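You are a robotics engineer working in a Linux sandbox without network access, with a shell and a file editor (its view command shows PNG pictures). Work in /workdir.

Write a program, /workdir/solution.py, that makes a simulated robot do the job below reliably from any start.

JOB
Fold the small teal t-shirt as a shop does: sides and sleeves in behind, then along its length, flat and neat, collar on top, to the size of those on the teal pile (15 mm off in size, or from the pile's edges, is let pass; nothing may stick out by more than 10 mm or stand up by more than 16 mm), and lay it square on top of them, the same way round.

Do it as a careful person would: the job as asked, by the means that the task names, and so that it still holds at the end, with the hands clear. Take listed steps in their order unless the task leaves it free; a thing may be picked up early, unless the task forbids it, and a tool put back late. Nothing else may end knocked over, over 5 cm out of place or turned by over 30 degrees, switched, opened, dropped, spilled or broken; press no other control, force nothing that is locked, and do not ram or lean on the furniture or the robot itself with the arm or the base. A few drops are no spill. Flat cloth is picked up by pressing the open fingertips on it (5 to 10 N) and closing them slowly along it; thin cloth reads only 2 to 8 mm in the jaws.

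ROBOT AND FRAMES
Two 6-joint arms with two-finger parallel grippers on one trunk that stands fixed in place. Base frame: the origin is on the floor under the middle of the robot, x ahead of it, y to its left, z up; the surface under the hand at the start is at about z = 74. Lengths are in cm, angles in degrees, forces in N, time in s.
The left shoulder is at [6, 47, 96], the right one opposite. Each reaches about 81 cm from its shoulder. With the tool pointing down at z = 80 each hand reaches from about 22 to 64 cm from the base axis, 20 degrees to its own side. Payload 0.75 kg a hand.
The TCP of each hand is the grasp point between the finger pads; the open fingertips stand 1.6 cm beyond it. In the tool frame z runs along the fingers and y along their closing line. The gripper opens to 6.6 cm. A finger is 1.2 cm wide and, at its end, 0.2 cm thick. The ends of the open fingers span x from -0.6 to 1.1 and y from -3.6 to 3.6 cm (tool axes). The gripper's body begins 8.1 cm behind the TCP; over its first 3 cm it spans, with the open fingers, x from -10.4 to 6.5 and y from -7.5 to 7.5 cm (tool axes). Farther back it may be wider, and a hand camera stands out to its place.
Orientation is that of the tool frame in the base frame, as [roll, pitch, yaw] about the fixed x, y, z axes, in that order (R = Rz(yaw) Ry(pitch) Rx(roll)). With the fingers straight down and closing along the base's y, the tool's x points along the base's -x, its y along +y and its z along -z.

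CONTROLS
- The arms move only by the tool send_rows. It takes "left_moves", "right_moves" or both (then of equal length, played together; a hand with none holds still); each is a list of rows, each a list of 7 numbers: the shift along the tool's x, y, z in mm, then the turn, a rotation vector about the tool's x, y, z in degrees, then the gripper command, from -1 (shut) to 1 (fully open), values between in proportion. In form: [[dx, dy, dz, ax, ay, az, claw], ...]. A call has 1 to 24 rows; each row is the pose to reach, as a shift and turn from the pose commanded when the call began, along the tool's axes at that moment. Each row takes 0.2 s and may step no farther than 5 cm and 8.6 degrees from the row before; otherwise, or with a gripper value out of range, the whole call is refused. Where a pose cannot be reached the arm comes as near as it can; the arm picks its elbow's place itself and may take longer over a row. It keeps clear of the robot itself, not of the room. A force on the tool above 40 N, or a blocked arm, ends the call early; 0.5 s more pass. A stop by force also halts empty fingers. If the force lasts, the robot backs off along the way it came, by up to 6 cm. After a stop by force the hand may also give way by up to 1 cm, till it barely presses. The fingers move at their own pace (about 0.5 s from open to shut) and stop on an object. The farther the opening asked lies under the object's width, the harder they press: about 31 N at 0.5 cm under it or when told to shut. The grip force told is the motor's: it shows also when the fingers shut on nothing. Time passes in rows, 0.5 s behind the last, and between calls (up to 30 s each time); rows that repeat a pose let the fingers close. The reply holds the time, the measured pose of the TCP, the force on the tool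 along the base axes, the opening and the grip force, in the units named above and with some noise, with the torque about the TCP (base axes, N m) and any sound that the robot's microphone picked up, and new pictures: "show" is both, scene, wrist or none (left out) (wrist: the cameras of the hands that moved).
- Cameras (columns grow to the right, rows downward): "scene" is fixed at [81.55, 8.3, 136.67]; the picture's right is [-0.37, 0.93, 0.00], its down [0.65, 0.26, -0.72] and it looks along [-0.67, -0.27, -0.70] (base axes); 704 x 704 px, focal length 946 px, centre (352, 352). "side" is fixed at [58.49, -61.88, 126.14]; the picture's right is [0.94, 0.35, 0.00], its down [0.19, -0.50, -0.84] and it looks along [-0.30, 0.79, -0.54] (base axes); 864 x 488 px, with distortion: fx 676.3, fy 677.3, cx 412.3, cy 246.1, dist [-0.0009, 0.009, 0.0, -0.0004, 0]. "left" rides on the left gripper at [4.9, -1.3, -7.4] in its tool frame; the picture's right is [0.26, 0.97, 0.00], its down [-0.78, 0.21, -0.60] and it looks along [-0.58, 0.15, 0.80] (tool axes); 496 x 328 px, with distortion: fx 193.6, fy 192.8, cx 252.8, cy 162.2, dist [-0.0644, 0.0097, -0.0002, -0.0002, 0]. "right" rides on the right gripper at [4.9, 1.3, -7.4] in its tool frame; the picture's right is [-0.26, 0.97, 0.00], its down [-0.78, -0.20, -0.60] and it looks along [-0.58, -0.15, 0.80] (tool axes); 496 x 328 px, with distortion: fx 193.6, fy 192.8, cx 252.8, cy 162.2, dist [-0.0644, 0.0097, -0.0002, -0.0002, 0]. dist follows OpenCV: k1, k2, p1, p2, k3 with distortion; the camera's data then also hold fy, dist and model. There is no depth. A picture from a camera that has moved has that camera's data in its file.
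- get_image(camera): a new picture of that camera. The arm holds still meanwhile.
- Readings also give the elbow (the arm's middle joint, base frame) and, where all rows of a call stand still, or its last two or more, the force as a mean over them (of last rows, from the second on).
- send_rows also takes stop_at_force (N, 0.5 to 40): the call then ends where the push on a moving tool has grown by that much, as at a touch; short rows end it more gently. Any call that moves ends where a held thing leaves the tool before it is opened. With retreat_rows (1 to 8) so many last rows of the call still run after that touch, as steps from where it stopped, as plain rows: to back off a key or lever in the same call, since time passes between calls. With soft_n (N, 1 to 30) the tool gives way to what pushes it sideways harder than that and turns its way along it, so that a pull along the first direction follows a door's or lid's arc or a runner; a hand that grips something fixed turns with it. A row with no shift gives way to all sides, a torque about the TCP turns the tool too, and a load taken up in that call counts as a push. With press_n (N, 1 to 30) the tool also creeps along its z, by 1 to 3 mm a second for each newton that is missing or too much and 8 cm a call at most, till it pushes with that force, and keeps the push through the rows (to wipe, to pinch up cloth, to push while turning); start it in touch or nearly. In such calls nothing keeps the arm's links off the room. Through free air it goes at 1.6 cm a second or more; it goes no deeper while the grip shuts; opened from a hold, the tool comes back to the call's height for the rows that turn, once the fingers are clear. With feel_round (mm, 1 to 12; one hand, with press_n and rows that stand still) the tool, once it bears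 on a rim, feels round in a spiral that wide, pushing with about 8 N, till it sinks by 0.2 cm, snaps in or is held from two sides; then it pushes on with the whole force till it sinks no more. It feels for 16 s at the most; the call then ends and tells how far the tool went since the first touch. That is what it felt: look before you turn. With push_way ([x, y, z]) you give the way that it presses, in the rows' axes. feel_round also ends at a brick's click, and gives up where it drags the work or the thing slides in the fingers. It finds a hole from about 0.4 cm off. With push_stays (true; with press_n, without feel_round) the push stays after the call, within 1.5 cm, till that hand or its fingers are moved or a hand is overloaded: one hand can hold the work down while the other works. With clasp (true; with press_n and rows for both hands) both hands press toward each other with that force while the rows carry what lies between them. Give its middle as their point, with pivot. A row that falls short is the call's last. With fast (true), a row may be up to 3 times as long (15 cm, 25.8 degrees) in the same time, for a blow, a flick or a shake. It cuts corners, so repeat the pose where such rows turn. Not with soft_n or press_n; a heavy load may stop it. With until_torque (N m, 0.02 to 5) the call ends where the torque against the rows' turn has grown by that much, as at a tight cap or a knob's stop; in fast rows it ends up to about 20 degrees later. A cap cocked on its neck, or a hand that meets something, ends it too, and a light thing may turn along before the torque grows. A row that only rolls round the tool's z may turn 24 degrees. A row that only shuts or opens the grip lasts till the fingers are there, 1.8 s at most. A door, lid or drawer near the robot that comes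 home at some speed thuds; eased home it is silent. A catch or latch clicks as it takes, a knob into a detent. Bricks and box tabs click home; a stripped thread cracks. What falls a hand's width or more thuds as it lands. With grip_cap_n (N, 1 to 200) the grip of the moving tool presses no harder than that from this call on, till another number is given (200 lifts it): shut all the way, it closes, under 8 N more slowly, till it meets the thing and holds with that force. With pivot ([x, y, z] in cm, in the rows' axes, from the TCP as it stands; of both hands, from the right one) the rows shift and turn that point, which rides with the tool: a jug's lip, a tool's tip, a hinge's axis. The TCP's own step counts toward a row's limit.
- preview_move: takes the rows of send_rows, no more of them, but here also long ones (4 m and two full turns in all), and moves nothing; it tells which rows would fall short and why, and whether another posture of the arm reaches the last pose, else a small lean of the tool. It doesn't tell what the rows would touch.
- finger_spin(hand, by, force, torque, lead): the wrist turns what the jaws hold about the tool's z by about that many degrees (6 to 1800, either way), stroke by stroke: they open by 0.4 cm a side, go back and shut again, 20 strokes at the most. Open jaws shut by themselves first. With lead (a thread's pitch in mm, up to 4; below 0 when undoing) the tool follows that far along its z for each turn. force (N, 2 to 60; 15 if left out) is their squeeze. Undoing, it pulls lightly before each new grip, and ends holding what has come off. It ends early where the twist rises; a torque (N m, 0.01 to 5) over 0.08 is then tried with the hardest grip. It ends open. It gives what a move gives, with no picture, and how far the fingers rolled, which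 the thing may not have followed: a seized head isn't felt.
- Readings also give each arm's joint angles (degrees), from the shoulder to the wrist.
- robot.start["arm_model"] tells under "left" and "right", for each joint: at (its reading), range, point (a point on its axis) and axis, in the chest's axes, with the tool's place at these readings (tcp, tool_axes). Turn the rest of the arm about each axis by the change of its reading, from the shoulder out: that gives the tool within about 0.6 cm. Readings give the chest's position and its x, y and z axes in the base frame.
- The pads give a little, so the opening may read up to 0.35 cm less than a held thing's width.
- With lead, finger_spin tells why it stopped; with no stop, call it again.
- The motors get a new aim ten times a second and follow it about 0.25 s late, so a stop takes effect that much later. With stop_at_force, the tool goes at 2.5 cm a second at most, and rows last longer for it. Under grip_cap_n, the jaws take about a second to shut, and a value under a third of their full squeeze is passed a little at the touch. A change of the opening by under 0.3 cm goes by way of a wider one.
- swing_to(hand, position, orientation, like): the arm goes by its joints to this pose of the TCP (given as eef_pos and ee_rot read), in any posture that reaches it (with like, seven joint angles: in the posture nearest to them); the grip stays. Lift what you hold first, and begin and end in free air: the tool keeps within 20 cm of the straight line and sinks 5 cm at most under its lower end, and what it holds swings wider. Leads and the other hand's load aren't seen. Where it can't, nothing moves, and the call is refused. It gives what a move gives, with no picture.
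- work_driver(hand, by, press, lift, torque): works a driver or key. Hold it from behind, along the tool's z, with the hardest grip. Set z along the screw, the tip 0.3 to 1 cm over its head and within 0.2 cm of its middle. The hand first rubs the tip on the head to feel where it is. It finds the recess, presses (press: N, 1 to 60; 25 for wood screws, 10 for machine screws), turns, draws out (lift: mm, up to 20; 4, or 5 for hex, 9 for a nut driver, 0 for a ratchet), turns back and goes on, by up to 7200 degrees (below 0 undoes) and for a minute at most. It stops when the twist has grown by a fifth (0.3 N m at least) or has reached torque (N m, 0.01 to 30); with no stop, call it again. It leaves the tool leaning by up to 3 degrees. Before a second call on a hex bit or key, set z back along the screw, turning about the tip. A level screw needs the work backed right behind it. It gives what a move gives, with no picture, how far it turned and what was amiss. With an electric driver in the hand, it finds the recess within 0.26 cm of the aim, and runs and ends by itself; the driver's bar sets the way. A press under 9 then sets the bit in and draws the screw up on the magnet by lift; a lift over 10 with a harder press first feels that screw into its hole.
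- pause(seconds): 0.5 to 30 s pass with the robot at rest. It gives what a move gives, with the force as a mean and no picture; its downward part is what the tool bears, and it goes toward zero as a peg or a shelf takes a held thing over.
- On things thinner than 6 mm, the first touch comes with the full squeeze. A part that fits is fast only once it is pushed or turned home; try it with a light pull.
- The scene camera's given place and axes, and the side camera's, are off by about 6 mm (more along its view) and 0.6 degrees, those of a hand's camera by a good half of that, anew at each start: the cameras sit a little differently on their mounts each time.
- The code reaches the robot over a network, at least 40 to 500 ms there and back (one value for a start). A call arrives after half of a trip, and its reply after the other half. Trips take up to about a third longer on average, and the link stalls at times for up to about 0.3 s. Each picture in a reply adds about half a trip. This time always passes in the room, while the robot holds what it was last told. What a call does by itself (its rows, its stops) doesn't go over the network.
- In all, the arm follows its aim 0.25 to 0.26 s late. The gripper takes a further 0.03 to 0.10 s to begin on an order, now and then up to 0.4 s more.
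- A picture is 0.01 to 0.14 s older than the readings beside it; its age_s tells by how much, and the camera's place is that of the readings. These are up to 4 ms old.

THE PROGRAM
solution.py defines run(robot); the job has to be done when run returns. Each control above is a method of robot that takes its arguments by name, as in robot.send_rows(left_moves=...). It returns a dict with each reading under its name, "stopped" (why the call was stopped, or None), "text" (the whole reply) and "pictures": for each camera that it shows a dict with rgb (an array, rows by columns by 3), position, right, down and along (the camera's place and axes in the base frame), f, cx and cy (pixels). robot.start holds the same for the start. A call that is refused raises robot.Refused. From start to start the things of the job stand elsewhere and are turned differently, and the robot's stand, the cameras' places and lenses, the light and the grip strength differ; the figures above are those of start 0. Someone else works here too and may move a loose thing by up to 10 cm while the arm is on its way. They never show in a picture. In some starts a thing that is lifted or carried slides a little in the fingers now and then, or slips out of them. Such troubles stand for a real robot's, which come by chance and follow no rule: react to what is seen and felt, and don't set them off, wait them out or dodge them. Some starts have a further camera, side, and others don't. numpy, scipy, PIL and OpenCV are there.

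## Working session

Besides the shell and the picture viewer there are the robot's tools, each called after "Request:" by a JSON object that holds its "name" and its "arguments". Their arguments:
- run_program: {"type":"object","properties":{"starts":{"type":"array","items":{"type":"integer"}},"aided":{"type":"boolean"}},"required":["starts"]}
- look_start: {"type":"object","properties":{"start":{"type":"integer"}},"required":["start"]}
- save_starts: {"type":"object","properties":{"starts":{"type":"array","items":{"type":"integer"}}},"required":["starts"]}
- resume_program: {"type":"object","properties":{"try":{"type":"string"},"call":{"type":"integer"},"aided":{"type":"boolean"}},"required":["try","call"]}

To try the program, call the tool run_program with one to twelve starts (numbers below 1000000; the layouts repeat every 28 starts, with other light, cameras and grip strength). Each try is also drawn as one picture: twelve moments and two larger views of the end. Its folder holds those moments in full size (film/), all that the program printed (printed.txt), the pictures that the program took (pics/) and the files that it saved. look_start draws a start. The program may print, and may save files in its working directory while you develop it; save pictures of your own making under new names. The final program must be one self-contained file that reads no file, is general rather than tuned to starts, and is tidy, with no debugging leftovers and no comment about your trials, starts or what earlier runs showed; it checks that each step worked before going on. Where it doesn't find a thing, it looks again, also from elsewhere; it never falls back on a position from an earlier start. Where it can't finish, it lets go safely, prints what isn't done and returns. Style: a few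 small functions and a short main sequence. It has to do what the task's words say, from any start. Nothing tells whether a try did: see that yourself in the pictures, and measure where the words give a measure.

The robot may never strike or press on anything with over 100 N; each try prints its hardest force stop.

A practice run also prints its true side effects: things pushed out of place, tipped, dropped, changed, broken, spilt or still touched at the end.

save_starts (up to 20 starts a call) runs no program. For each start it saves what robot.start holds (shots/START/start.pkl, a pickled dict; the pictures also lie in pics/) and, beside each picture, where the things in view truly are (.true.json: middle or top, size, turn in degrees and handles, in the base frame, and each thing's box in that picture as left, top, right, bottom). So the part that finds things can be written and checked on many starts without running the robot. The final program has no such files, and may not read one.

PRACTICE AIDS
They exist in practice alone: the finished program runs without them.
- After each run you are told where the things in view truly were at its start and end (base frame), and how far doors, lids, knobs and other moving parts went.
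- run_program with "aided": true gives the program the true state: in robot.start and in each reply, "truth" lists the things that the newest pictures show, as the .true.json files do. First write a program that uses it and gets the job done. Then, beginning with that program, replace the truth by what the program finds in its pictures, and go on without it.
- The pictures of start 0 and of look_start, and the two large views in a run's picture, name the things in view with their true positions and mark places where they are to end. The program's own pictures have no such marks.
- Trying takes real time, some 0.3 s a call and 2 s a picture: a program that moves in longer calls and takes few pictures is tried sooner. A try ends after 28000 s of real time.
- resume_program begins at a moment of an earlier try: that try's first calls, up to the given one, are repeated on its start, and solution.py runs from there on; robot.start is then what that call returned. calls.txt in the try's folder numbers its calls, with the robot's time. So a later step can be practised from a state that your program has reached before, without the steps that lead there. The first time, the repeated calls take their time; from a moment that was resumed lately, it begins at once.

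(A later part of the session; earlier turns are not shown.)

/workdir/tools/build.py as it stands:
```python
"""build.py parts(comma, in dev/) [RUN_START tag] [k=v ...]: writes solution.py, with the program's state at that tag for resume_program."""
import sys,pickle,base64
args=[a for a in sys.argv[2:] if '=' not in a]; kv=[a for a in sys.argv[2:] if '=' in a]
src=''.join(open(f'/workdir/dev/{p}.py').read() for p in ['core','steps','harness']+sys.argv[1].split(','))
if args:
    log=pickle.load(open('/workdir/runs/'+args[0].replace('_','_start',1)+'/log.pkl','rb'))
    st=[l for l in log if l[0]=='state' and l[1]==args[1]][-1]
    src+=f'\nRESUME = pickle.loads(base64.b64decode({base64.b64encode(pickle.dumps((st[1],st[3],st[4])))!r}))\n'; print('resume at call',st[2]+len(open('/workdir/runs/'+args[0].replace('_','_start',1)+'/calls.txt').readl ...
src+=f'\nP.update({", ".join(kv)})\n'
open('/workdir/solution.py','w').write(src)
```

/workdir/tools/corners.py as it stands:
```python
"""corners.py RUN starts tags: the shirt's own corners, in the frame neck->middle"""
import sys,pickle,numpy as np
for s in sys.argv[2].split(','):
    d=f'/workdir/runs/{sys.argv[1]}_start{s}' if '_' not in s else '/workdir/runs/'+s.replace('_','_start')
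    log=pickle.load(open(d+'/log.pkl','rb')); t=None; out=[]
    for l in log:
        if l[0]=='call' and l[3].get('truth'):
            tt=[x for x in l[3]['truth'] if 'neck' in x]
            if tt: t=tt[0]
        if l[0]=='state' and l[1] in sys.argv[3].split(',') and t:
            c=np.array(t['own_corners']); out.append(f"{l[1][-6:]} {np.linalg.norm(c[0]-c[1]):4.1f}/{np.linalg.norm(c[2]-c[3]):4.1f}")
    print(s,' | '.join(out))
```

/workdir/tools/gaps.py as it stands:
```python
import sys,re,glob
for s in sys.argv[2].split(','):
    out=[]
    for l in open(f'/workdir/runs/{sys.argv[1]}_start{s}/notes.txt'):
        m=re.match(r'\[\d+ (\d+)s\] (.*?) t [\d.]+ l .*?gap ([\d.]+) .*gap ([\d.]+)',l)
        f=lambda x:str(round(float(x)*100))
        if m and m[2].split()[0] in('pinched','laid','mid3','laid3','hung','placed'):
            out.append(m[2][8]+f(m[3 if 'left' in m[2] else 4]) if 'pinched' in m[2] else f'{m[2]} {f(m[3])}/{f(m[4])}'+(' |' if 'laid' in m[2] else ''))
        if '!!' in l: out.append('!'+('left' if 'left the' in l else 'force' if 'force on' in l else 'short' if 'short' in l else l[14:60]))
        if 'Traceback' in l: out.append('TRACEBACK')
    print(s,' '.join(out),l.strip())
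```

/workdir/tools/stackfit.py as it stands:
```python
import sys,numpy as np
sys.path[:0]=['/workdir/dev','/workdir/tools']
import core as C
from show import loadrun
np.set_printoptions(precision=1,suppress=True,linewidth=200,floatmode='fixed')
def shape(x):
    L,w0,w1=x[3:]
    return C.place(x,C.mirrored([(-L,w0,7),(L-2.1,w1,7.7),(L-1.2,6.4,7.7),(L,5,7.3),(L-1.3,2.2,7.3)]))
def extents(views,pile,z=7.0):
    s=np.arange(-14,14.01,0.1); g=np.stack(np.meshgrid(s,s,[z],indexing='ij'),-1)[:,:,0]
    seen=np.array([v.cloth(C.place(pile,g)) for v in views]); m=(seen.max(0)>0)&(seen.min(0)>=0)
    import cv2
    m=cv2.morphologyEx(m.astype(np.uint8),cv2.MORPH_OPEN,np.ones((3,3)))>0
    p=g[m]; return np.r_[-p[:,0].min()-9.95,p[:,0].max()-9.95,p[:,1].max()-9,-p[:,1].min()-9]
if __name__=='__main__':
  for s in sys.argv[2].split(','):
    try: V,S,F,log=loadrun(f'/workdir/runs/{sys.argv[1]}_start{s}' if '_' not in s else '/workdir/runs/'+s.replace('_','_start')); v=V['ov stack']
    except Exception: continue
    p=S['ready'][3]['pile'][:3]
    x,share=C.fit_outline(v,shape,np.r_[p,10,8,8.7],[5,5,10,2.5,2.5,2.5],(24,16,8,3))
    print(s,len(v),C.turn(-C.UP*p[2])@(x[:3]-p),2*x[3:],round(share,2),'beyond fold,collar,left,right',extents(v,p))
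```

```bash
cd /workdir && cat > dev/v20.py <<'E'
T = [(7.3, 6.5, 2), (7.3, 4, 2), (-6, 6.3, 4)]
S = [(3.5, 6.8, 4), (11.5, 7.2, 5)]
VAR = {11: dict(), 19: dict(hb=1.2, fold=(9.6, 8.8)), 27: dict(roll=15), 6: dict(spats=S), 23: dict(tpats=T, hb=1.2), 8: dict(lb=1.4, hu=2.0),
       25: dict(fold=(9.6, 8.1)), 22: dict(spats=S, tpats=T, hb=1.8), 15: dict(lh=128, lin=0.9, hb=1.2, hu=1.1), 4: dict(tpats=T), 12: dict(spats=S, lb=1.4, fold=(9.6, 8.8)), 20: dict(roll=15, fold=(9.6, 8.1), tv=7.0)}
E
python3 tools/build.py v20 && (python3 tools/dry.py 27 23 > /tmp/d1 2>&1 & python3 tools/dry.py 25 12 > /tmp/d2 2>&1; wait; cat /tmp/d1 /tmp/d2)
```

```text
27 sim time 464 [299 13s]       pile [[32.7, -47.5, 79.1 
23 sim time 500 [327 14s]       pile [[39.6, -36.6, 79.1 
25 sim time 466 [299 13s]       pile [[50.4, -49.1, 79.1 
12 sim time 470 [306 13s]       pile [[45.5, -37.9, 79.1 
```

Request:
{"name": "run_program", "arguments": {"starts": [11,19,27,6,23,8,25,22,15,4,12,20], "aided": true}}

```text
start 11: the program ran to its end; ended at 425 s after 251 calls; force stops 0; side effects: tee pile was pushed out of place; gift tee is still touched; picture: runs/020_start11/film.png
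truly, at the start (base frame, cm): small teal t-shirt middle [40.7, 2.9, 74.2], its own corners (two of the hem, then the upper outer ends) [[20.6, -12.6, 74.2], [19.8, 17.5, 74.2], [50.2, 26.2, 74.3], [51.3, -19.9, 74.3]], the middle of its top edge [58.7, 3.4, 74.2], 100% lying open; folded teal t-shirt middle [29.6, -37.3, 79.1], turned -96.0 degrees; folded teal t-shirt middle [29.0, -37.3, 77.0], turned -94.0 degrees; folded teal t-shirt middle [29.6, -37.9, 75.0], turned -97.0 degrees
truly, at the end (base frame, cm): small teal t-shirt middle [34.0, -17.4, 81.2], its own corners (two of the hem, then the upper outer ends) [[43.6, -13.9, 81.0], [42.3, -20.7, 80.9], [38.7, -15.2, 80.8], [35.6, -20.6, 82.2]], the middle of its top edge [43.6, -18.5, 80.9], 27% lying open; folded teal t-shirt middle [35.4, -17.2, 79.1], turned -95.0 degrees; folded teal t-shirt middle [34.9, -16.9, 77.0], turned -94.0 degrees; folded teal t-shirt middle [35.3, -17.1, 75.0], turned -96.0 degrees
  r = getattr(self.robot, name)(**kw)
           ~~~~~~~~~~~~^^
Refused: the controller broke the call off; the robot may have moved

start 19: the program ran to its end; ended at 643 s after 299 calls; force stops 0; side effects: none; picture: runs/020_start19/film.png
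truly, at the start (base frame, cm): small teal t-shirt middle [39.9, -7.0, 74.2], its own corners (two of the hem, then the upper outer ends) [[19.9, -22.8, 74.2], [18.9, 7.4, 74.3], [49.2, 16.4, 74.3], [50.8, -29.6, 74.3]], the middle of its top edge [57.9, -6.4, 74.2], 100% lying open; folded teal t-shirt middle [30.1, -37.5, 79.1], turned -89.0 degrees; folded teal t-shirt middle [29.5, -37.4, 77.0], turned -88.0 degrees; folded teal t-shirt middle [30.2, -38.0, 75.0], turned -90.0 degrees
truly, at the end (base frame, cm): small teal t-shirt middle [30.7, -38.0, 81.4], its own corners (two of the hem, then the upper outer ends) [[40.4, -33.2, 80.4], [38.8, -42.5, 80.9], [33.9, -33.6, 81.6], [32.0, -42.7, 82.5]], the middle of its top edge [40.7, -39.7, 80.3], 27% lying open; folded teal t-shirt middle [31.3, -37.6, 79.1], turned -92.0 degrees; folded teal t-shirt middle [30.8, -37.6, 77.0], turned -90.0 degrees; folded teal t-shirt middle [31.3, -37.9, 75.0], turned -91.0 degrees

start 27: the simulator could not run this start; take another

start 6: the program ran to its end; ended at 489 s after 280 calls; force stops 0; side effects: none; picture: runs/020_start6/film.png
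truly, at the start (base frame, cm): small teal t-shirt middle [40.3, -1.3, 74.2], its own corners (two of the hem, then the upper outer ends) [[18.9, -15.1, 74.2], [20.7, 15.0, 74.2], [51.8, 21.0, 74.3], [49.0, -24.9, 74.3]], the middle of its top edge [58.3, -2.4, 74.2], 100% lying open; folded teal t-shirt middle [31.0, -42.5, 79.1], turned -91.0 degrees; folded teal t-shirt middle [30.5, -42.5, 77.0], turned -89.0 degrees; folded teal t-shirt middle [31.1, -43.1, 75.0], turned -92.0 degrees
truly, at the end (base frame, cm): small teal t-shirt middle [31.2, -42.3, 81.2], its own corners (two of the hem, then the upper outer ends) [[40.1, -39.6, 80.6], [40.1, -48.7, 80.6], [36.3, -38.8, 81.6], [34.3, -47.1, 81.7]], the middle of its top edge [40.8, -42.1, 80.3], 28% lying open; folded teal t-shirt middle [31.7, -42.3, 79.1], turned -93.0 degrees; folded teal t-shirt middle [31.2, -42.2, 77.0], turned -92.0 degrees; folded teal t-shirt middle [31.7, -42.2, 75.0], turned -92.0 degrees

start 23: the program ran to its end; ended at 500 s after 291 calls; force stops 0; side effects: none; picture: runs/020_start23/film.png
truly, at the start (base frame, cm): small teal t-shirt middle [47.4, 5.2, 74.2], its own corners (two of the hem, then the upper outer ends) [[27.6, -10.8, 74.2], [26.2, 19.3, 74.3], [56.3, 28.7, 74.3], [58.6, -17.3, 74.3]], the middle of its top edge [65.4, 6.1, 74.2], 100% lying open; folded teal t-shirt middle [39.6, -36.6, 79.1], turned -54.0 degrees; folded teal t-shirt middle [38.9, -37.6, 77.0], turned -53.0 degrees; folded teal t-shirt middle [39.7, -37.5, 75.0], turned -55.0 degrees
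truly, at the end (base frame, cm): small teal t-shirt middle [40.5, -36.2, 81.3], its own corners (two of the hem, then the upper outer ends) [[43.1, -27.2, 80.5], [48.8, -37.6, 80.3], [41.2, -30.2, 81.3], [47.0, -37.9, 81.9]], the middle of its top edge [49.2, -31.0, 79.1], 29% lying open; folded teal t-shirt middle [40.2, -36.5, 79.1], turned -56.0 degrees; folded teal t-shirt middle [39.4, -37.2, 77.0], turned -54.0 degrees; folded teal t-shirt middle [39.9, -37.0, 75.0], turned -56.0 degrees

start 8: the program ran to its end; ended at 483 s after 272 calls; force stops 0; side effects: none; picture: runs/020_start8/film.png
truly, at the start (base frame, cm): small teal t-shirt middle [43.6, -1.8, 74.2], its own corners (two of the hem, then the upper outer ends) [[25.3, -19.5, 74.2], [21.2, 10.3, 74.3], [50.5, 22.3, 74.3], [56.7, -23.3, 74.3]], the middle of its top edge [61.4, 0.6, 74.2], 100% lying open; folded teal t-shirt middle [35.0, -37.4, 79.1], turned -95.0 degrees; folded teal t-shirt middle [34.4, -37.4, 77.0], turned -94.0 degrees; folded teal t-shirt middle [34.9, -38.0, 75.0], turned -96.0 degrees
truly, at the end (base frame, cm): small teal t-shirt middle [35.3, -37.4, 81.2], its own corners (two of the hem, then the upper outer ends) [[46.0, -30.5, 80.4], [42.4, -45.6, 80.4], [39.3, -33.1, 80.8], [37.2, -42.2, 82.5]], the middle of its top edge [44.5, -39.3, 80.4], 29% lying open; folded teal t-shirt middle [35.2, -37.3, 79.1], turned -99.0 degrees; folded teal t-shirt middle [34.5, -37.2, 77.0], turned -97.0 degrees; folded teal t-shirt middle [34.9, -37.5, 75.0], turned -98.0 degrees

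start 25: the program ran to its end; ended at 489 s after 276 calls; force stops 0; side effects: none; picture: runs/020_start25/film.png
truly, at the start (base frame, cm): small teal t-shirt middle [49.9, -12.0, 74.2], its own corners (two of the hem, then the upper outer ends) [[29.9, -27.8, 74.2], [28.9, 2.4, 74.3], [59.2, 11.4, 74.3], [60.8, -34.6, 74.3]], the middle of its top edge [67.9, -11.4, 74.2], 100% lying open; folded teal t-shirt middle [50.4, -49.1, 79.1], turned -78.0 degrees; folded teal t-shirt middle [49.8, -48.8, 77.0], turned -77.0 degrees; folded teal t-shirt middle [50.6, -49.3, 75.0], turned -79.0 degrees
truly, at the end (base frame, cm): small teal t-shirt middle [50.0, -49.2, 81.3], its own corners (two of the hem, then the upper outer ends) [[58.3, -42.8, 80.6], [59.0, -52.8, 80.5], [53.3, -45.2, 80.9], [53.7, -52.0, 82.7]], the middle of its top edge [59.3, -46.6, 80.7], 28% lying open; folded teal t-shirt middle [50.6, -49.0, 79.1], turned -79.0 degrees; folded teal t-shirt middle [50.0, -48.7, 77.0], turned -77.0 degrees; folded teal t-shirt middle [50.2, -48.7, 75.0], turned -78.0 degrees

start 22: the program ran to its end; ended at 637 s after 339 calls; force stops 0; side effects: none; picture: runs/020_start22/film.png
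truly, at the start (base frame, cm): small teal t-shirt middle [47.0, -10.9, 74.2], its own corners (two of the hem, then the upper outer ends) [[24.9, -23.5, 74.2], [28.3, 6.4, 74.2], [59.6, 10.9, 74.3], [54.4, -34.9, 74.3]], the middle of its top edge [64.9, -12.9, 74.2], 100% lying open; folded teal t-shirt middle [34.7, -52.2, 79.1], turned -90.0 degrees; folded teal t-shirt middle [34.2, -52.2, 77.0], turned -89.0 degrees; folded teal t-shirt middle [34.8, -52.8, 75.0], turned -91.0 degrees
truly, at the end (base frame, cm): small teal t-shirt middle [35.1, -52.8, 81.2], its own corners (two of the hem, then the upper outer ends) [[44.5, -48.1, 80.7], [41.4, -60.8, 80.3], [38.9, -48.3, 81.2], [38.8, -56.9, 81.2]], the middle of its top edge [45.1, -54.9, 79.5], 30% lying open; folded teal t-shirt middle [34.8, -52.2, 79.1], turned -94.0 degrees; folded teal t-shirt middle [34.4, -52.1, 77.0], turned -92.0 degrees; folded teal t-shirt middle [34.8, -52.4, 75.0], turned -92.0 degrees; slim black battery middle [39.7, 68.3, 75.7], turned 0.0 degrees

start 15: the program ran to its end; ended at 695 s after 331 calls; force stops 0; side effects: none; picture: runs/020_start15/film.png
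truly, at the start (base frame, cm): small teal t-shirt middle [45.1, -7.7, 74.2], its own corners (two of the hem, then the upper outer ends) [[25.5, -23.9, 74.2], [23.8, 6.2, 74.3], [53.8, 15.9, 74.3], [56.5, -30.1, 74.3]], the middle of its top edge [63.1, -6.6, 74.2], 100% lying open; folded teal t-shirt middle [42.1, -48.8, 79.1], turned -121.0 degrees; folded teal t-shirt middle [41.1, -48.5, 77.0], turned -119.0 degrees; folded teal t-shirt middle [41.3, -49.1, 75.0], turned -122.0 degrees
truly, at the end (base frame, cm): small teal t-shirt middle [42.3, -48.8, 81.2], its own corners (two of the hem, then the upper outer ends) [[52.8, -45.9, 80.7], [46.7, -59.7, 80.6], [47.7, -49.7, 81.0], [42.9, -52.4, 81.2]], the middle of its top edge [51.0, -53.1, 80.3], 30% lying open; folded teal t-shirt middle [42.8, -49.3, 79.1], turned -123.0 degrees; folded teal t-shirt middle [41.8, -48.9, 77.0], turned -121.0 degrees; folded teal t-shirt middle [42.0, -49.3, 75.0], turned -124.0 degrees

start 4: the simulator could not run this start; take another

start 12: the program ran to its end; ended at 582 s after 313 calls; force stops 0; side effects: none; picture: runs/020_start12/film.png
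truly, at the start (base frame, cm): small teal t-shirt middle [44.9, -2.0, 74.2], its own corners (two of the hem, then the upper outer ends) [[24.9, -17.8, 74.2], [23.9, 12.4, 74.3], [54.2, 21.4, 74.3], [55.8, -24.6, 74.3]], the middle of its top edge [62.9, -1.4, 74.2], 100% lying open; folded teal t-shirt middle [45.5, -37.9, 79.1], turned -71.0 degrees; folded teal t-shirt middle [44.9, -37.7, 77.0], turned -70.0 degrees; folded teal t-shirt middle [45.7, -38.0, 75.0], turned -72.0 degrees
truly, at the end (base frame, cm): small teal t-shirt middle [44.8, -37.6, 81.3], its own corners (two of the hem, then the upper outer ends) [[51.6, -27.8, 80.1], [51.5, -42.6, 80.3], [47.7, -34.2, 80.6], [49.5, -40.2, 82.6]], the middle of its top edge [54.5, -34.4, 80.3], 29% lying open; folded teal t-shirt middle [45.6, -37.8, 79.1], turned -73.0 degrees; folded teal t-shirt middle [45.0, -37.5, 77.0], turned -72.0 degrees; folded teal t-shirt middle [45.3, -37.5, 75.0], turned -73.0 degrees

start 20: the program did not end by itself; ended at 445 s after 278 calls; force stops 0; side effects: none; picture: runs/020_start20/film.png
truly, at the start (base frame, cm): small teal t-shirt middle [42.3, -2.2, 74.2], its own corners (two of the hem, then the upper outer ends) [[21.4, -16.7, 74.2], [22.2, 13.4, 74.3], [53.0, 20.5, 74.3], [51.8, -25.5, 74.3]], the middle of its top edge [60.3, -2.7, 74.2], 100% lying open; folded teal t-shirt middle [31.5, -41.1, 79.1], turned -97.0 degrees; folded teal t-shirt middle [30.9, -41.0, 77.0], turned -96.0 degrees; folded teal t-shirt middle [31.3, -41.6, 75.0], turned -99.0 degrees
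truly, at the end (base frame, cm): small teal t-shirt middle [31.5, -41.6, 80.9], its own corners (two of the hem, then the upper outer ends) [[37.7, -33.0, 74.8], [37.5, -48.3, 80.7], [35.7, -40.3, 80.6], [41.5, -42.4, 79.1]], the middle of its top edge [40.0, -48.1, 79.7], 35% lying open; folded teal t-shirt middle [30.9, -41.3, 79.1], turned -101.0 degrees; folded teal t-shirt middle [30.3, -41.2, 77.0], turned -99.0 degrees; folded teal t-shirt middle [30.8, -41.3, 75.0], turned -99.0 degrees
```

```bash
cd /workdir; S=11,19,6,23,8,25,22,15,12,20; ls runs/020_start{27,4,20}; python3 tools/gaps.py 020 $S | cut -c1-330; python3 tools/corners.py 020 $S 'fit side1,fit packet,hung,placed';  python3 tools/stackfit.py 020 $S; for s in 27 4 11 20; do echo $s; grep -v "truth\|pile \[\[" runs/020_start$s/notes.txt | grep "^\[" | tail -3 | cut -c1-200; tail -2 runs/020_start$s/calls.txt | cut -c1-300; done; cat tools/tops.py
```

```text
runs/020_start20:
calls.txt
film
film.png
log.pkl
notes.txt
pics
printed.txt
solution.py

runs/020_start27:
notes.txt
pics
printed.txt
solution.py

runs/020_start4:
notes.txt
pics
printed.txt
solution.py
11 r24 l17 laid 17/21 | l21 r24 laid 21/24 | l21 r28 mid3 17/24 laid3 17/21 | l88 r66 hung 73/66 placed 73/66 TRACEBACK [250 3787s] end
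19 r23 l0 l20 laid 20/20 | l25 r20 laid 25/17 | l38 r30 mid3 25/20 laid3 25/20 | l62 r62 hung 57/62 placed 57/62 [299 4058s] end
6 r24 !short l19 laid 19/24 | l22 r19 laid 22/21 | l40 r42 mid3 38/42 laid3 40/38 | l69 r67 hung 62/61 placed 62/61 [280 3487s] end
23 r23 l17 laid 15/23 | l25 r19 laid 27/17 | l21 r36 mid3 21/34 laid3 21/34 | l53 r47 hung 49/46 placed 47/42 [291 3957s] end
8 r22 l22 laid 16/22 | l26 r22 laid 22/22 | l19 r19 mid3 19/19 laid3 19/19 | l90 r67 hung 70/64 placed 74/64 [272 3874s] end
25 r21 l19 laid 17/23 | l19 r21 laid 19/21 | l29 r19 mid3 27/19 laid3 27/19 | l68 r51 hung 65/49 placed 65/49 [276 3468s] end
22 r25 l15 laid 12/25 | l22 r22 laid 22/22 | l22 r19 mid3 19/19 laid3 19/19 | l47 r50 hung 43/47 placed 43/47 [339 4018s] end
15 r0 r29 l0 l0 l17 laid 17/25 | l21 r17 laid 17/15 | l29 r23 mid3 27/23 laid3 27/23 | l71 r59 hung 69/57 placed 69/57 [331 4272s] end
12 r22 l18 laid 18/22 | l22 r22 laid 18/18 | l0 l18 r15 r33 mid3 18/30 laid3 18/26 | l78 r63 hung 70/59 placed 74/59 !short [313 4119s] end
20 r23 l23 laid 21/23 | l23 r21 laid 23/18 | l37 r25 mid3 35/23 laid3 35/23 | l37 r69 hung 23/67 placed 23/67 [278 2993s] end
11  side1  5.3/ 7.7 | packet  4.7/ 7.9 | hung  8.4/ 7.7 | placed  7.1/ 6.3
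19  side1  6.3/ 8.9 | packet  7.1/ 9.0 | hung  8.5/ 9.2 | placed  9.9/ 9.5
6  side1  5.1/ 9.5 | packet  5.2/ 9.4 | hung  7.7/ 9.3 | placed  8.7/ 8.5
23  side1  4.3/ 9.8 | packet  7.8/ 9.9 | hung 11.0/ 9.6 | placed 11.7/ 9.5
8  side1  5.7/10.1 | packet  6.2/10.2 | hung 11.5/ 9.8 | placed 15.3/ 9.6
25  side1  4.7/ 8.1 | packet  5.6/ 8.2 | hung  9.3/ 7.9 | placed 10.1/ 7.3
22  side1  6.5/ 9.2 | packet  7.0/ 9.2 | hung 11.6/ 8.6 | placed 13.1/ 8.4
15  side1  5.7/ 5.9 | packet  7.4/ 6.2 | hung 10.1/ 6.7 | placed 13.7/ 5.7
12  side1  5.6/ 6.7 | packet 11.3/ 6.9 | hung 13.4/ 7.5 | placed 14.7/ 6.6
19 8 [ 0.2 -0.4 -2.9] [20.1 17.1 16.7] 0.88 beyond fold,collar,left,right [-0.0  0.0 -0.7 -0.1]
6 4 [-0.0  0.0  1.2] [20.4 16.3 18.4] 0.9 beyond fold,collar,left,right [ 0.4  0.0  0.2 -0.2]
23 4 [0.7 0.1 0.4] [20.4 15.7 18.6] 0.84 beyond fold,collar,left,right [-0.3  0.5  0.1  0.0]
8 4 [0.6 0.2 0.0] [19.7 16.7 18.8] 0.88 beyond fold,collar,left,right [-0.7  0.3  0.9  0.2]
25 8 [0.1 0.2 3.6] [20.0 16.3 18.5] 0.9 beyond fold,collar,left,right [ 0.3 -0.4  0.6 -0.5]
22 8 [ 0.9 -0.5 -5.2] [20.6 17.5 18.3] 0.88 beyond fold,collar,left,right [-0.3  0.4 -0.3  0.9]
15 8 [-0.1  0.6  0.6] [20.4 16.7 20.6] 0.88 beyond fold,collar,left,right [ 0.2 -0.2  1.5  0.3]
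12 8 [ 0.2  0.7 -0.1] [20.4 16.7 18.8] 0.92 beyond fold,collar,left,right [ 0.4  0.1  1.0 -0.5]
27
[217 1675s] shoved t 325.7 l [38.16, 31.94, 100.15] err [0.16, -0.06, 0.15] gap 6.6 Fz 0.1 r [32.88, -25.57, 75.3] err [0.1, 0.2, 0.3] gap 6.6 Fz 4.8
[217 1675s] along -2.99 goal [35.0, -17.0, -8.0]
[218 1677s] ov pile t 327.4 l [38.14, 31.95, 100.13] err [0.14, -0.05, 0.13] gap 6.6 Fz -0.6 r [32.46, -27.76, 89.96] err [-0.14, -0.2, -0.33] gap 6.6 Fz -4.9
4
[192 1650s] fit turned [37.93, 11.18, 176.83, 9.81, 8.76, 9.34] [0.82] guess [37.63, 11.06, 177.81] start [37.63, 11.06, 177.81]
[192 1650s] fit turned t 303.2 l [53.21, 11.35, 94.88] err [0.21, 0.35, -0.12] gap 6.6 Fz -2.4 r [53.29, -11.27, 94.86] err [0.29, -0.27, -0.14] gap 6.56 Fz 3.8
[193 1654s] ov pile t 308.3 l [37.97, 31.8, 99.93] err [-0.03, -0.2, -0.07] gap 6.6 Fz 1.8 r [37.97, -32.0, 100.11] err [-0.03, -0.0, 0.11] gap 6.56 Fz 3.3
11
[250 3257s] pat t 394.4 l [28.53, -12.87, 81.5] err [0.03, -0.13, -0.8] gap 1.96 Fz 7.4 r [27.92, -20.58, 81.47] err [0.05, 0.1, -0.53] gap 1.96 Fz 7.8
[250 3787s] Traceback (most recent call last):
[250 3787s] end
249 391.9 s send_rows
250 394.4 s send_rows
20
[275 2986s] fit pile t 439.4 l [38.45, 31.92, 100.37] err [0.45, -0.08, 0.37] gap 6.6 Fz -0.5 r [27.17, -38.33, 96.34] err [0.08, 0.03, 0.11] gap 6.55 Fz 2.3
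[278 2993s] done t 444.1 l [37.95, 32.14, 100.0] err [-0.05, 0.14, -0.0] gap 6.6 Fz 1.6 r [37.81, -31.96, 99.86] err [-0.19, 0.04, -0.14] gap 6.55 Fz -2.5
[278 2993s] end
277 444.4 s get_image
278 444.9 s get_image
"""per start: fits and top_z at the stages"""
import sys,re
for s in sys.argv[2].split(','):
    L=open(f'/workdir/runs/{sys.argv[1]}_start{s}/notes.txt').read().split('\n'); out=[]
    for i,l in enumerate(L):
        m=re.match(r'\[\d+ \d+s\] fit (side1|packet) \[(.*?)\] \[(.*?)\]',l)
        if m: out.append(m[1]+' '+' '.join('%.1f'%float(v) for v in m[2].split(',')[3:])+' ('+m[3]+')')
        m=re.match(r'\[\d+ \d+s\] (fit side1|fit packet|table|ironed|poured|patted|done) t',l)
        if m and 'truth' in L[i+1]: z=float(L[i+1].split()[-1]); out.append(m[1].replace('fit side1','z').replace('fit packet','z')+' %.1f'%(z-(80.1 if z>80.5 else 74)))
    print(s,' '.join(out))Traceback (most recent call last):
  File "/workdir/tools/corners.py", line 5, in <module>
    log=pickle.load(open(d+'/log.pkl','rb')); t=None; out=[]
EOFError: Ran out of input
tail: cannot open 'runs/020_start27/calls.txt' for reading: No such file or directory
tail: cannot open 'runs/020_start4/calls.txt' for reading: No such file or directory
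```

```bash
cd /workdir && NOFIT=1 python3 tools/show.py /tmp/a.png 6 300 020 11,19,6,23,8,25,22,15,12 'fr:ov side1@-2,41,-13,13,0.7' 'fr:ov turned+' 'fr:ov stack@-14,14,-14,14,7.7'
```

```text
(no output)
```

View /tmp/a.png

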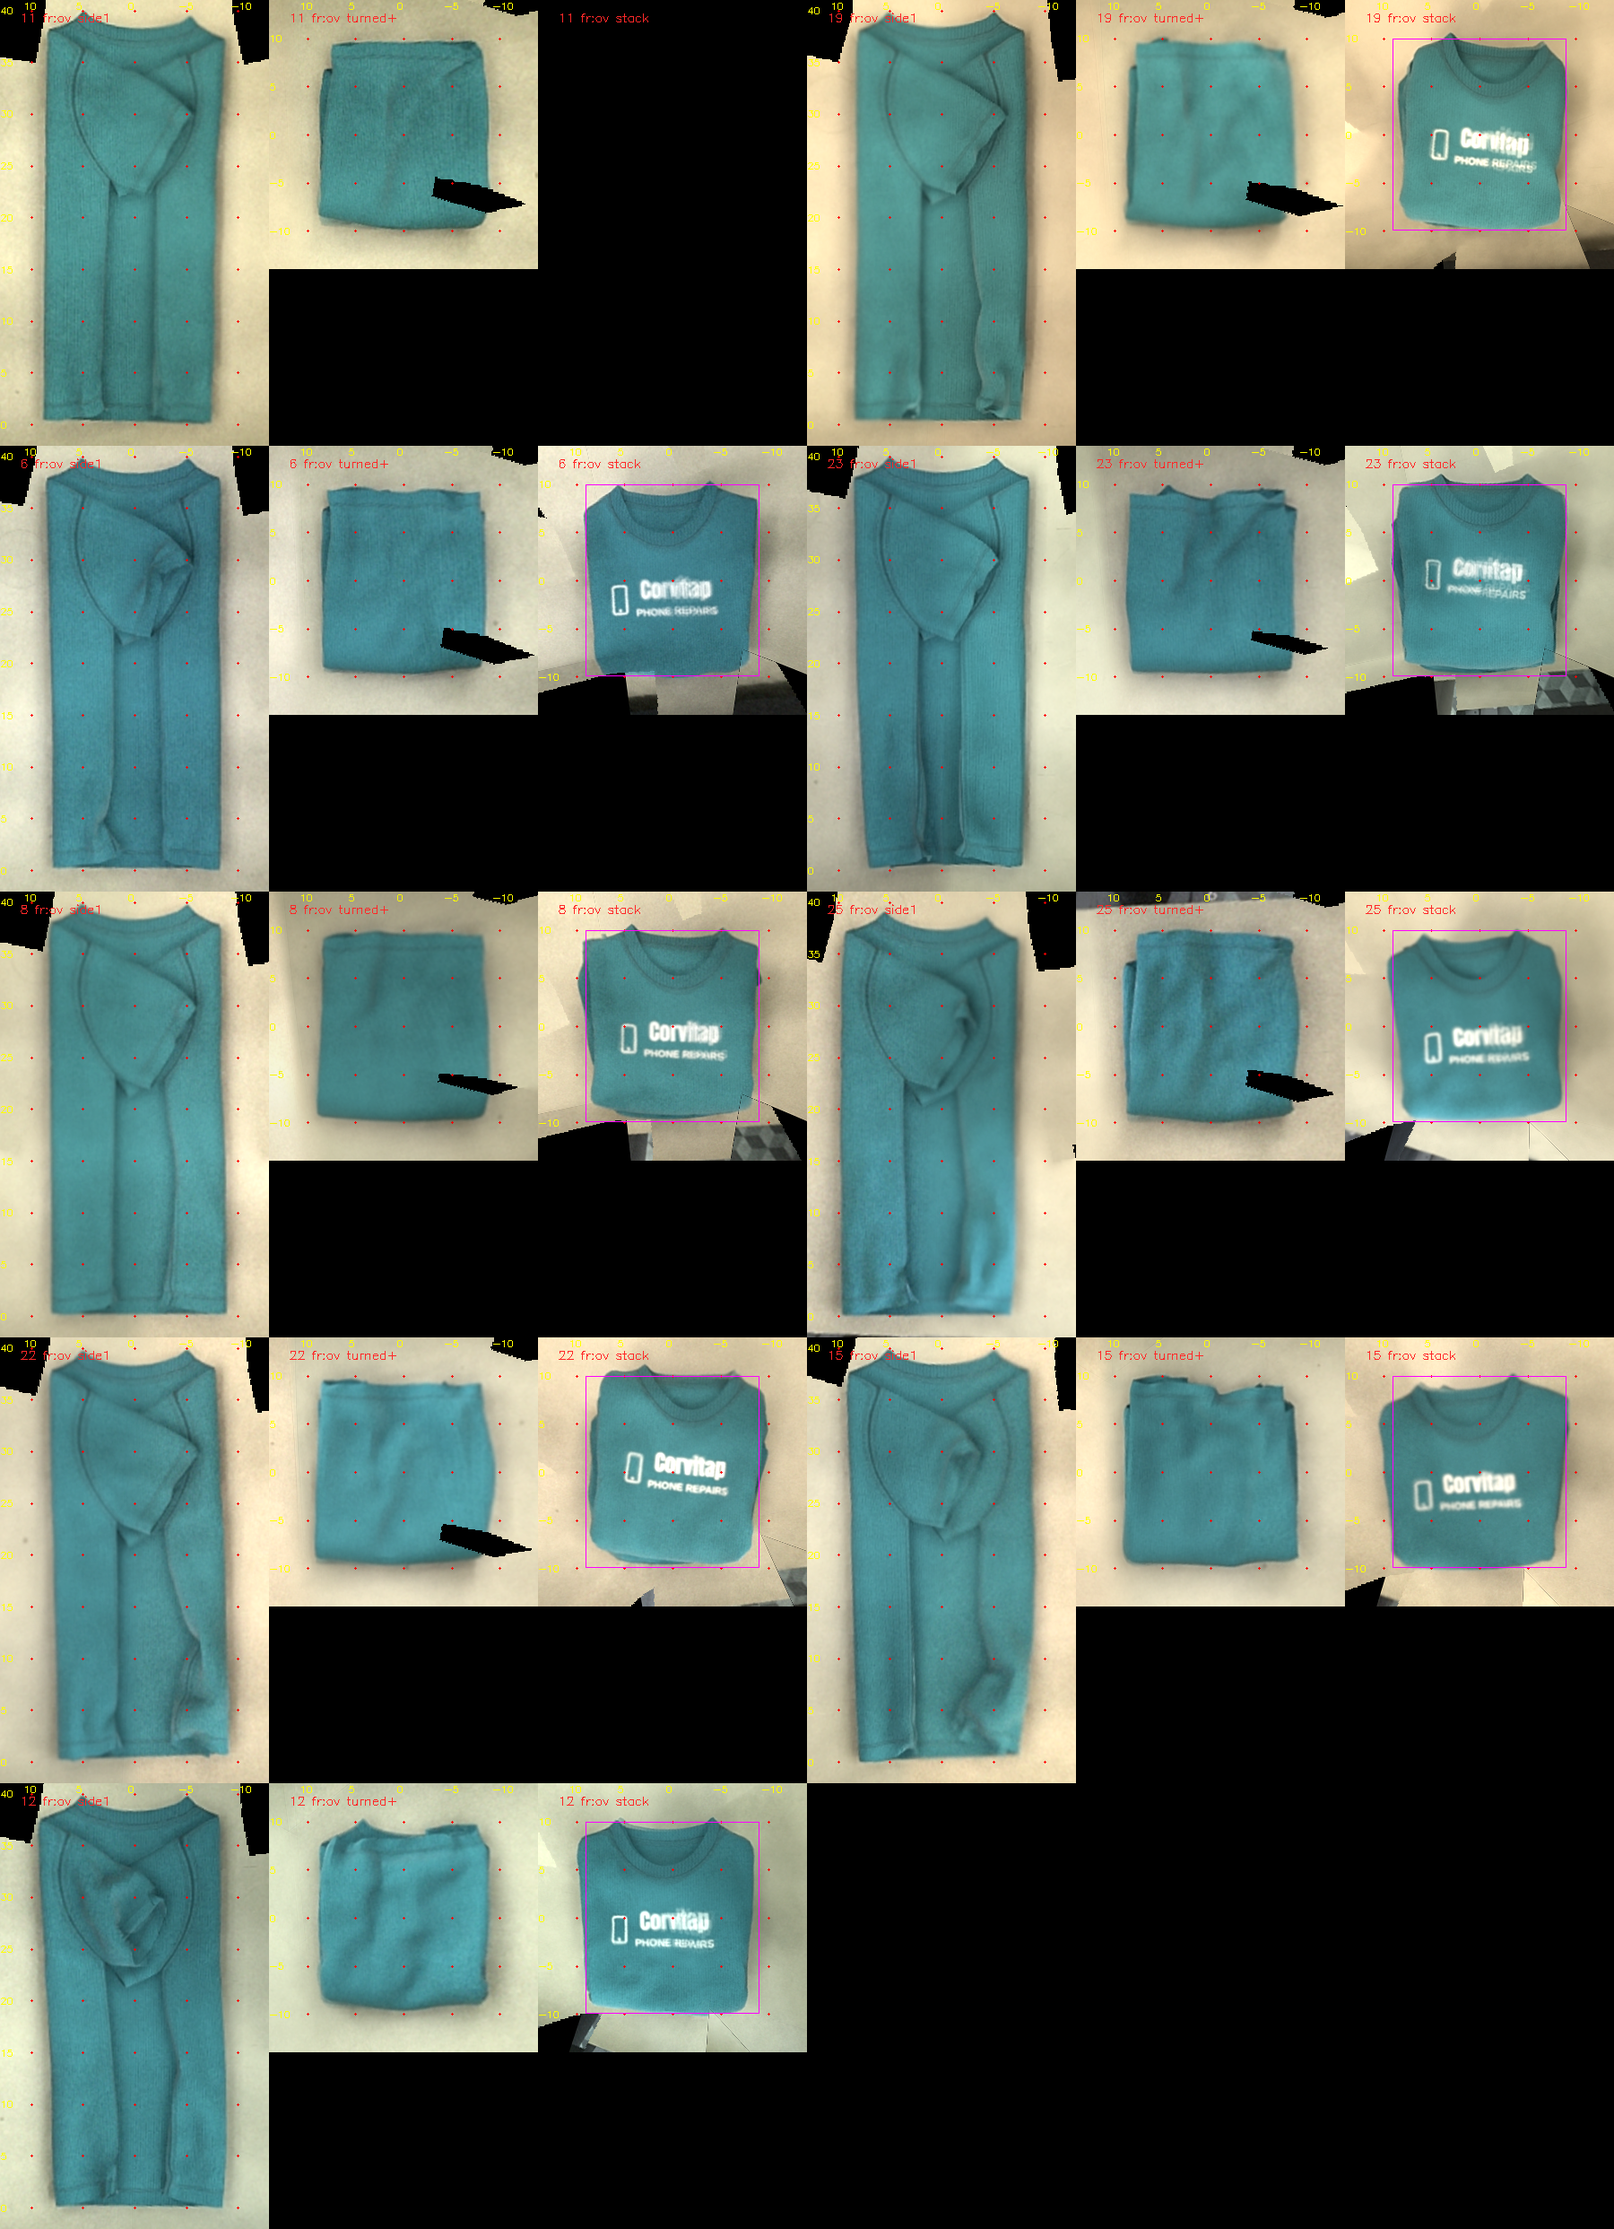

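```bash
cd /workdir && free -m; cat /sys/fs/cgroup/memory.max /sys/fs/cgroup/memory.events 2>/dev/null; sed -i 's/poured|patted|done/poured|patup|done/' tools/tops.py; python3 tools/tops.py 020 11,19,6,23,8,25,22,15,12,20,27,4 | sed 's/patup//g'; python3 tools/shoves.py 020 11,19,6,23,8,25,22,15,12; for d in runs/020_*; do echo $d $(grep -h "fit pile \[\|fit stack \[" $d/notes.txt | sed 's/guess.*//;s/.*\] \[//;s/np.float64//g'); done; grep -A30 "ready" runs/020_start20/notes.txt | cut -c1-200; grep -h '!!' runs/020_*/notes.txt | cut -c1-250; ls runs/020_start20/pics | tail -42 | tr '\n' ' '; cat tools/mont.py
```

```text
               total        used        free      shared  buff/cache   available
Mem:            3984         376        2738          13        1105        3608
Swap:              0           0           0
11 side1 7.3 8.5 8.9 8.6 (0.98) z 2.4 packet 9.8 8.7 8.6 (0.79) packet 9.8 8.7 8.6 (0.81) z 3.5 poured 3.7  3.6
19 side1 8.2 8.2 8.3 8.3 (0.98) z 2.6 packet 9.8 8.5 8.1 (0.87) z 3.8 poured 4.2  4.1  4.0  3.8  3.4 done 3.4
6 side1 8.3 8.3 7.8 8.6 (1.0) z 2.7  2.7  2.7 packet 9.7 8.3 8.5 (0.93) z 3.6 poured 3.2  3.1  3.0  2.7  2.6 done 2.6
23 side1 7.8 8.4 7.4 8.9 (0.98) z 2.6 packet 9.6 8.2 8.8 (0.84) z 3.6 table 3.2  3.2  3.2  3.1 ironed 3.1 poured 3.9  3.8  3.8  3.6  3.4 done 3.4
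8 side1 8.9 8.3 8.1 8.4 (0.97) z 2.7 packet 10.0 8.9 8.2 (0.87) z 3.4 poured 3.6  3.5  3.4  3.1  3.1 done 3.1
25 side1 7.0 7.5 9.7 9.8 (0.85) z 2.7 packet 9.9 8.5 8.6 (0.84) z 3.9 poured 4.0  3.9  3.8  3.5  3.2 done 3.2
22 side1 9.3 8.0 7.4 8.4 (0.98) z 3.4  3.2  2.5 packet 9.7 8.9 8.6 (0.84) z 3.4 table 3.4  3.0  3.0  2.9 ironed 2.9 poured 3.7  3.5  3.4  3.1  3.0 done 3.0
15 side1 8.9 8.9 8.2 9.3 (0.92) z 3.3 packet 9.6 9.1 8.6 (0.8) z 4.1 poured 3.4  3.4  3.3  2.9  2.9 done 2.9
12 side1 8.9 8.2 7.7 9.4 (0.98) z 3.8  3.8  3.7 packet 9.4 8.6 9.0 (0.86) z 4.0 poured 3.9  3.8  3.8  3.4  3.2 done 3.2
20 side1 7.5 8.4 8.7 8.2 (0.99) z 2.4 packet 9.5 8.2 9.3 (0.85) z 3.3 poured 3.7  3.5  3.4  3.2  2.8 done 2.9
27 side1 8.0 8.2 7.4 8.8 (0.89) z 2.9 packet 9.9 8.4 8.2 (0.81) z 5.0
4 side1 8.4 9.0 8.4 8.5 (1.0) z 3.3 packet 9.7 8.6 8.9 (0.9) z 3.5 table 3.6  2.7  2.6  2.6 ironed 2.6
11 u -1.18 tip [-0.3 -9.1  1.2] F10 miss [0.4 0.0 3.0] skew [-0.2  0.6  0.0]
19 u -2.14 tip [ 0.1 -8.7  1.1] F5 miss [-0.8 -0.1  3.0] | u 2.02 tip [-0.3  9.1  0.5] F10 miss [ 0.0 -0.1 -3.2] skew [-0.1  0.2  2.0]
6 u -1.4 tip [-0.5 -9.0  1.3] F7 miss [-0.3  0.2  2.0] | u 1.13 tip [-0.6  9.2  1.5] F10 miss [ 0.5  0.3 -2.5] skew [-0.1  0.7  2.0]
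23 u -2.28 tip [-2.8 -8.9  1.0] F9 miss [ 0.4 -0.1  3.0] | u -0.88 tip [-2.4  9.4  0.8] F10 miss [ 0.6  0.2 -2.4] skew [-0.1  0.5  1.0]
8 u -0.04 tip [ 0.4 -9.6  1.2] F11 miss [-0.4  0.7  2.0] | u 0.02 tip [-0.8  8.5  0.7] F12 miss [ 0.5  0.8 -3.0] skew [-0.2  0.4  2.0]
25 u 0.03 tip [-0.5 -8.9  1.2] F10 miss [ 0.8 -0.2  1.0] | u 0.51 tip [-1.3  9.2  0.8] F11 miss [ 0.9  0.2 -3.4] skew [-0.5  0.6  2.0]
22 u -0.24 tip [-0.1 -8.9  1.2] F9 miss [0.2 0.0 0.0] | u -0.17 tip [-1.1  8.9  1.0] F9 miss [ 0.4 -0.0 -3.8] skew [-0.1  0.4  3.0]
15 u 2.91 tip [ 2.5 -9.2  1.5] F14 miss [ 0.4 -0.7 -2.0] | u 0.04 tip [-0.2  8.7  0.8] F16 miss [ 1.0 -0.4 -2.4] skew [-0.1  0.2  0.0]
12 u 0.02 tip [-0.1 -9.2  0.9] F9 miss [ 0.3 -0.1  1.0] | u 0.34 tip [-0.5  8.9  0.6] F12 miss [ 0.1  0.6 -1.9] skew [-0.4  0.5  1.0]
runs/020_start11 0.36, 0.33, 0.65, 0.65, 0.34, 0.4, 0.53, 0.52] 0.38, 0.34, 0.85, 0.85, 0.34, 0.43, 0.67, 0.65] 0.99]
runs/020_start12 0.7, 0.51, 0.52, 0.96, 0.94, 0.31, 0.35, 0.7] 0.95] 0.8] 0.92] 0.82]
runs/020_start15 0.53, 0.54, 0.97, 0.96, 0.42, 0.45, 0.75, 0.7] 0.95] 0.78] 0.88] 0.84]
runs/020_start19 0.22, 0.37, 0.38, 0.76, 0.58, 0.42, 0.54, 0.55] 0.61, 0.46, 0.38, 0.91, 0.72, 0.43, 0.42, 0.67] 0.97] 0.73] 0.9] 0.76] 0.86]
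runs/020_start20 0.37, 0.3, 0.81, 0.85, 0.3, 0.42, 0.6, 0.58] 0.94] 0.64] 0.69] 0.61] 0.69]
runs/020_start22 0.59, 0.41, 0.48, 0.92, 0.5, 0.43, 0.45, 0.62] 0.95] 0.75] 0.88] 0.73] 0.87]
runs/020_start23 0.7, 0.35, 0.38, 0.95, 0.93, 0.53, 0.53, 0.68] 1.0] 0.83] 0.87]
runs/020_start25 0.76, 0.53, 0.52, 0.99, 0.97, 0.6, 0.58, 0.74] 0.95] 0.78] 0.91] 0.8]
runs/020_start27 0.64, 0.41, 0.4, 0.95, 0.95, 0.38, 0.38, 0.69]
runs/020_start4
runs/020_start6 0.26, 0.29, 0.32, 0.8, 0.54, 0.27, 0.42, 0.58] 0.95] 0.9] 0.8] 0.92]
runs/020_start8 0.41, 0.34, 0.78, 0.86, 0.37, 0.39, 0.6, 0.61] 0.96] 0.88] 0.86]
[185 1472s] ready t 284.2 l [37.73, 31.99, 99.92] err [-0.27, -0.01, -0.08] gap 6.6 Fz 0.3 r [30.58, -14.21, 94.0] err [0.28, 0.11, -0.23] gap 6.6 Fz 0.4
[187 1476s] hover left t 288.8 l [47.05, 17.46, 81.93] err [0.02, -0.05, -0.07] gap 6.6 Fz 1.1 r [45.26, 2.99, 81.72] err [-0.56, -0.24, -0.28] gap 6.6 Fz 0.8
[188 1477s] edge shift -0.45
[191 1499s] pressed left t 292.2 l [46.33, 17.77, 74.56] err [-0.25, 0.21, -1.04] gap 4.28 Fz 8.8 r [45.27, 3.01, 81.74] err [-0.55, -0.23, -0.26] gap 6.6 Fz 1.4
[191 1499s]       truth [[28.6, 14.5, 74.5], [27.9, 9.1, 74.2], [36.4, 15.9, 75.0], [36.8, 5.2, 74.8]] [29.1, 10.8, 74.2] 77.1
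[193 1538s] pinched left t 295.9 l [44.59, 17.97, 74.57] err [-2.0, 0.41, -1.03] gap 0.37 Fz 7.4 r [45.34, 2.97, 81.71] err [-0.48, -0.26, -0.29] gap 6.6 Fz 1.4
[193 1538s]       truth [[28.8, 14.8, 74.5], [28.1, 9.4, 74.2], [36.5, 16.1, 75.0], [36.9, 5.4, 74.8]] [29.3, 11.1, 74.2] 77.2
[194 1549s] hover right t 296.9 l [44.6, 17.97, 74.56] err [-1.98, 0.42, -1.04] gap 0.37 Fz 7.6 r [45.64, 3.08, 81.59] err [-0.17, -0.16, -0.41] gap 6.6 Fz 0.9
[195 1551s] edge shift -0.2
[198 1596s] pressed right t 300.4 l [44.56, 17.99, 74.54] err [-2.03, 0.44, -1.06] gap 0.37 Fz 8.6 r [45.86, 3.4, 74.54] err [0.25, 0.15, -1.06] gap 4.32 Fz 7.4
[198 1596s]       truth [[28.8, 14.6, 74.5], [28.1, 9.1, 74.2], [36.4, 16.0, 75.0], [37.1, 5.4, 74.8]] [29.3, 10.9, 74.2] 77.0
[200 1650s] pinched right t 304.1 l [44.54, 17.99, 74.58] err [-2.04, 0.43, -1.02] gap 0.37 Fz 7.1 r [44.61, 3.4, 74.49] err [-1.0, 0.15, -1.11] gap 0.69 Fz 7.1
[200 1650s]       truth [[28.9, 14.0, 74.5], [28.5, 8.4, 74.2], [36.5, 15.8, 75.0], [37.6, 5.2, 74.8]] [29.6, 10.3, 74.2] 77.3
[206 2305s] hung t 312.9 l [47.27, -11.06, 101.96] err [-0.26, 0.02, -0.04] gap 0.23 Fz -3.0 r [46.02, -25.24, 102.46] err [-0.16, -0.23, 0.46] gap 0.67 Fz -4.0
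[206 2305s]       truth [[46.7, -7.4, 85.7], [44.3, -23.1, 86.2], [44.9, -16.2, 90.6], [45.2, -18.0, 85.6]] [47.9, -21.9, 85.4] 104.6
[210 2358s] draped t 316.8 l [39.7, -10.72, 92.67] err [0.13, -0.41, -0.03] gap 0.23 Fz 1.2 r [38.15, -24.27, 92.9] err [-0.07, -0.03, 0.2] gap 0.67 Fz -0.8
[210 2358s]       truth [[41.3, -6.6, 76.7], [42.4, -23.4, 80.7], [39.3, -15.8, 81.0], [44.1, -17.1, 77.6]] [44.0, -22.2, 76.9] 95.0
[214 2436s] placed t 321.2 l [28.82, -9.41, 81.79] err [0.01, -0.14, -0.11] gap 0.23 Fz 3.8 r [27.38, -22.97, 82.07] err [-0.09, 0.23, 0.17] gap 0.67 Fz 1.7
[214 2436s]       truth [[40.3, -7.9, 75.5], [41.0, -23.0, 80.9], [38.6, -15.6, 80.7], [44.8, -17.1, 79.3]] [43.5, -22.8, 79.9] 84.4
[214 2436s]       pile [[34.1, -16.9, 79.1, -6.0], [33.5, -16.8, 77.0, -4.0], [34.0, -17.0, 75.0, -5.0]]
[216 2467s] poured t 325.1 l [25.67, -8.89, 87.14] err [-0.16, 0.09, -0.76] gap 3.52 Fz -6.5 r [24.43, -23.02, 87.69] err [-0.05, -0.11, -0.21] gap 3.45 Fz -6.7
[216 2467s]       truth [[40.3, -7.9, 75.4], [41.1, -23.0, 80.8], [38.7, -15.7, 80.6], [44.7, -17.1, 79.1]] [43.6, -22.8, 79.8] 83.8
[218 2520s] pat t 330.6 l [28.07, -9.39, 80.84] err [0.13, -0.16, -1.17] gap 1.98 Fz 10.1 r [26.76, -23.04, 81.04] err [-0.05, 0.06, -0.96] gap 1.96 Fz 6.4
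[220 2547s] patup t 332.3 l [27.94, -8.89, 84.65] err [-0.18, 0.31, -1.25] gap 2.02 Fz -5.7 r [26.57, -23.39, 85.6] err [-0.2, -0.25, -0.3] gap 1.96 Fz -6.7
[220 2547s]       truth [[40.3, -7.9, 75.4], [41.1, -23.0, 80.8], [38.7, -15.6, 80.6], [44.8, -17.0, 79.1]] [43.6, -22.8, 79.8] 83.6
[222 2586s] pat t 337.1 l [27.99, -12.35, 81.04] err [0.03, -0.15, -1.11] gap 2.0 Fz 7.3 r [27.02, -19.99, 81.46] err [0.01, 0.1, -0.73] gap 1.96 Fz 7.6
[224 2609s] patup t 338.7 l [27.78, -12.09, 85.17] err [-0.04, 0.1, -0.73] gap 2.02 Fz -6.1 r [26.7, -20.27, 85.53] err [-0.36, -0.12, -0.37] gap 1.96 Fz -5.9
[224 2609s]       truth [[40.3, -7.9, 75.3], [41.1, -23.0, 80.8], [38.7, -15.6, 80.6], [44.8, -17.0, 79.1]] [43.6, -22.8, 79.8] 83.5
[226 2660s] pat t 344.4 l [39.77, -11.15, 81.27] err [0.05, -0.16, -0.76] gap 3.52 Fz 6.8 r [38.62, -23.75, 81.29] err [0.02, 0.05, -0.81] gap 3.45 Fz 8.1
[228 2694s] patup t 346.5 l [39.7, -10.59, 84.89] err [-0.11, 0.24, -1.01] gap 3.52 Fz -5.5 r [38.35, -23.97, 85.27] err [-0.21, -0.2, -0.63] gap 3.45 Fz -6.1
[228 2694s]       truth [[40.3, -7.9, 75.3], [41.3, -23.2, 80.7], [38.7, -15.6, 80.6], [44.7, -17.0, 79.1]] [43.7, -22.8, 79.7] 83.3
[276 4019s] !! None ["left hand out of reach, approached as far as the arm can: row 5 (row 5: the arm can't take that pose from this posture; short by 0.4 cm and 2.0 degrees)"]
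[60 301s] !! None ['left hand out of reach, approached as far as the arm can: row 5 (row 5: joint 2 at its end (1 is at the shoulder); short by 0.0 cm and 0.0 degrees)']
271_right.json 271_right.png 272_side.json 272_side.png 277_right.json 277_right.png 279_right.json 279_right.png 281_right.json 281_right.png 283_right.json 283_right.png 285_right.json 285_right.png 288_right.json 288_right.png 290_right.json 290_right.png 292_right.json 292_right.png 297_side.json 297_side.png 300_right.json 300_right.png 302_right.json 302_right.png 304_right.json 304_right.png 306_right.json 306_right.png 308_right.json 308_right.png 311_right.json 311_right.png 313_right.json 313_right.png 315_right.json 315_right.png 317_side.json 317_side.png 318_scene.json 318_scene.png import sys, glob, cv2, numpy as np, os
# usage: mont.py out cols width files...
out, cols, w = sys.argv[1], int(sys.argv[2]), int(sys.argv[3])
ims=[]
for f in sys.argv[4:]:
    crop=None
    if '@' in f: f,c=f.split('@'); crop=list(map(int,c.split(',')))
    for g in sorted(glob.glob(f)):
        im=cv2.imread(g)
        if crop: im=im[crop[1]:crop[3],crop[0]:crop[2]]
        im=cv2.resize(im,(w,int(im.shape[0]*w/im.shape[1])),interpolation=cv2.INTER_AREA if w<im.shape[1] else cv2.INTER_CUBIC)
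        cv2.putText(im,os.path.basename(g)[:-4],(3,14),0,0.5,(0,0,255),1); ims.append(im)
rows=[]
for i in range(0,len(ims),cols):
    r=ims[i:i+cols]; h=max(x.shape[0] for x in r)
    r=[np.pad(x,((0,h-x.shape[0]),(0,0),(0,0))) for x in r]+[np.zeros((h,w,3),np.uint8)]*(cols-len(r))
    rows.append(np.hstack(r))
cv2.imwrite(out,np.vstack(rows))
```

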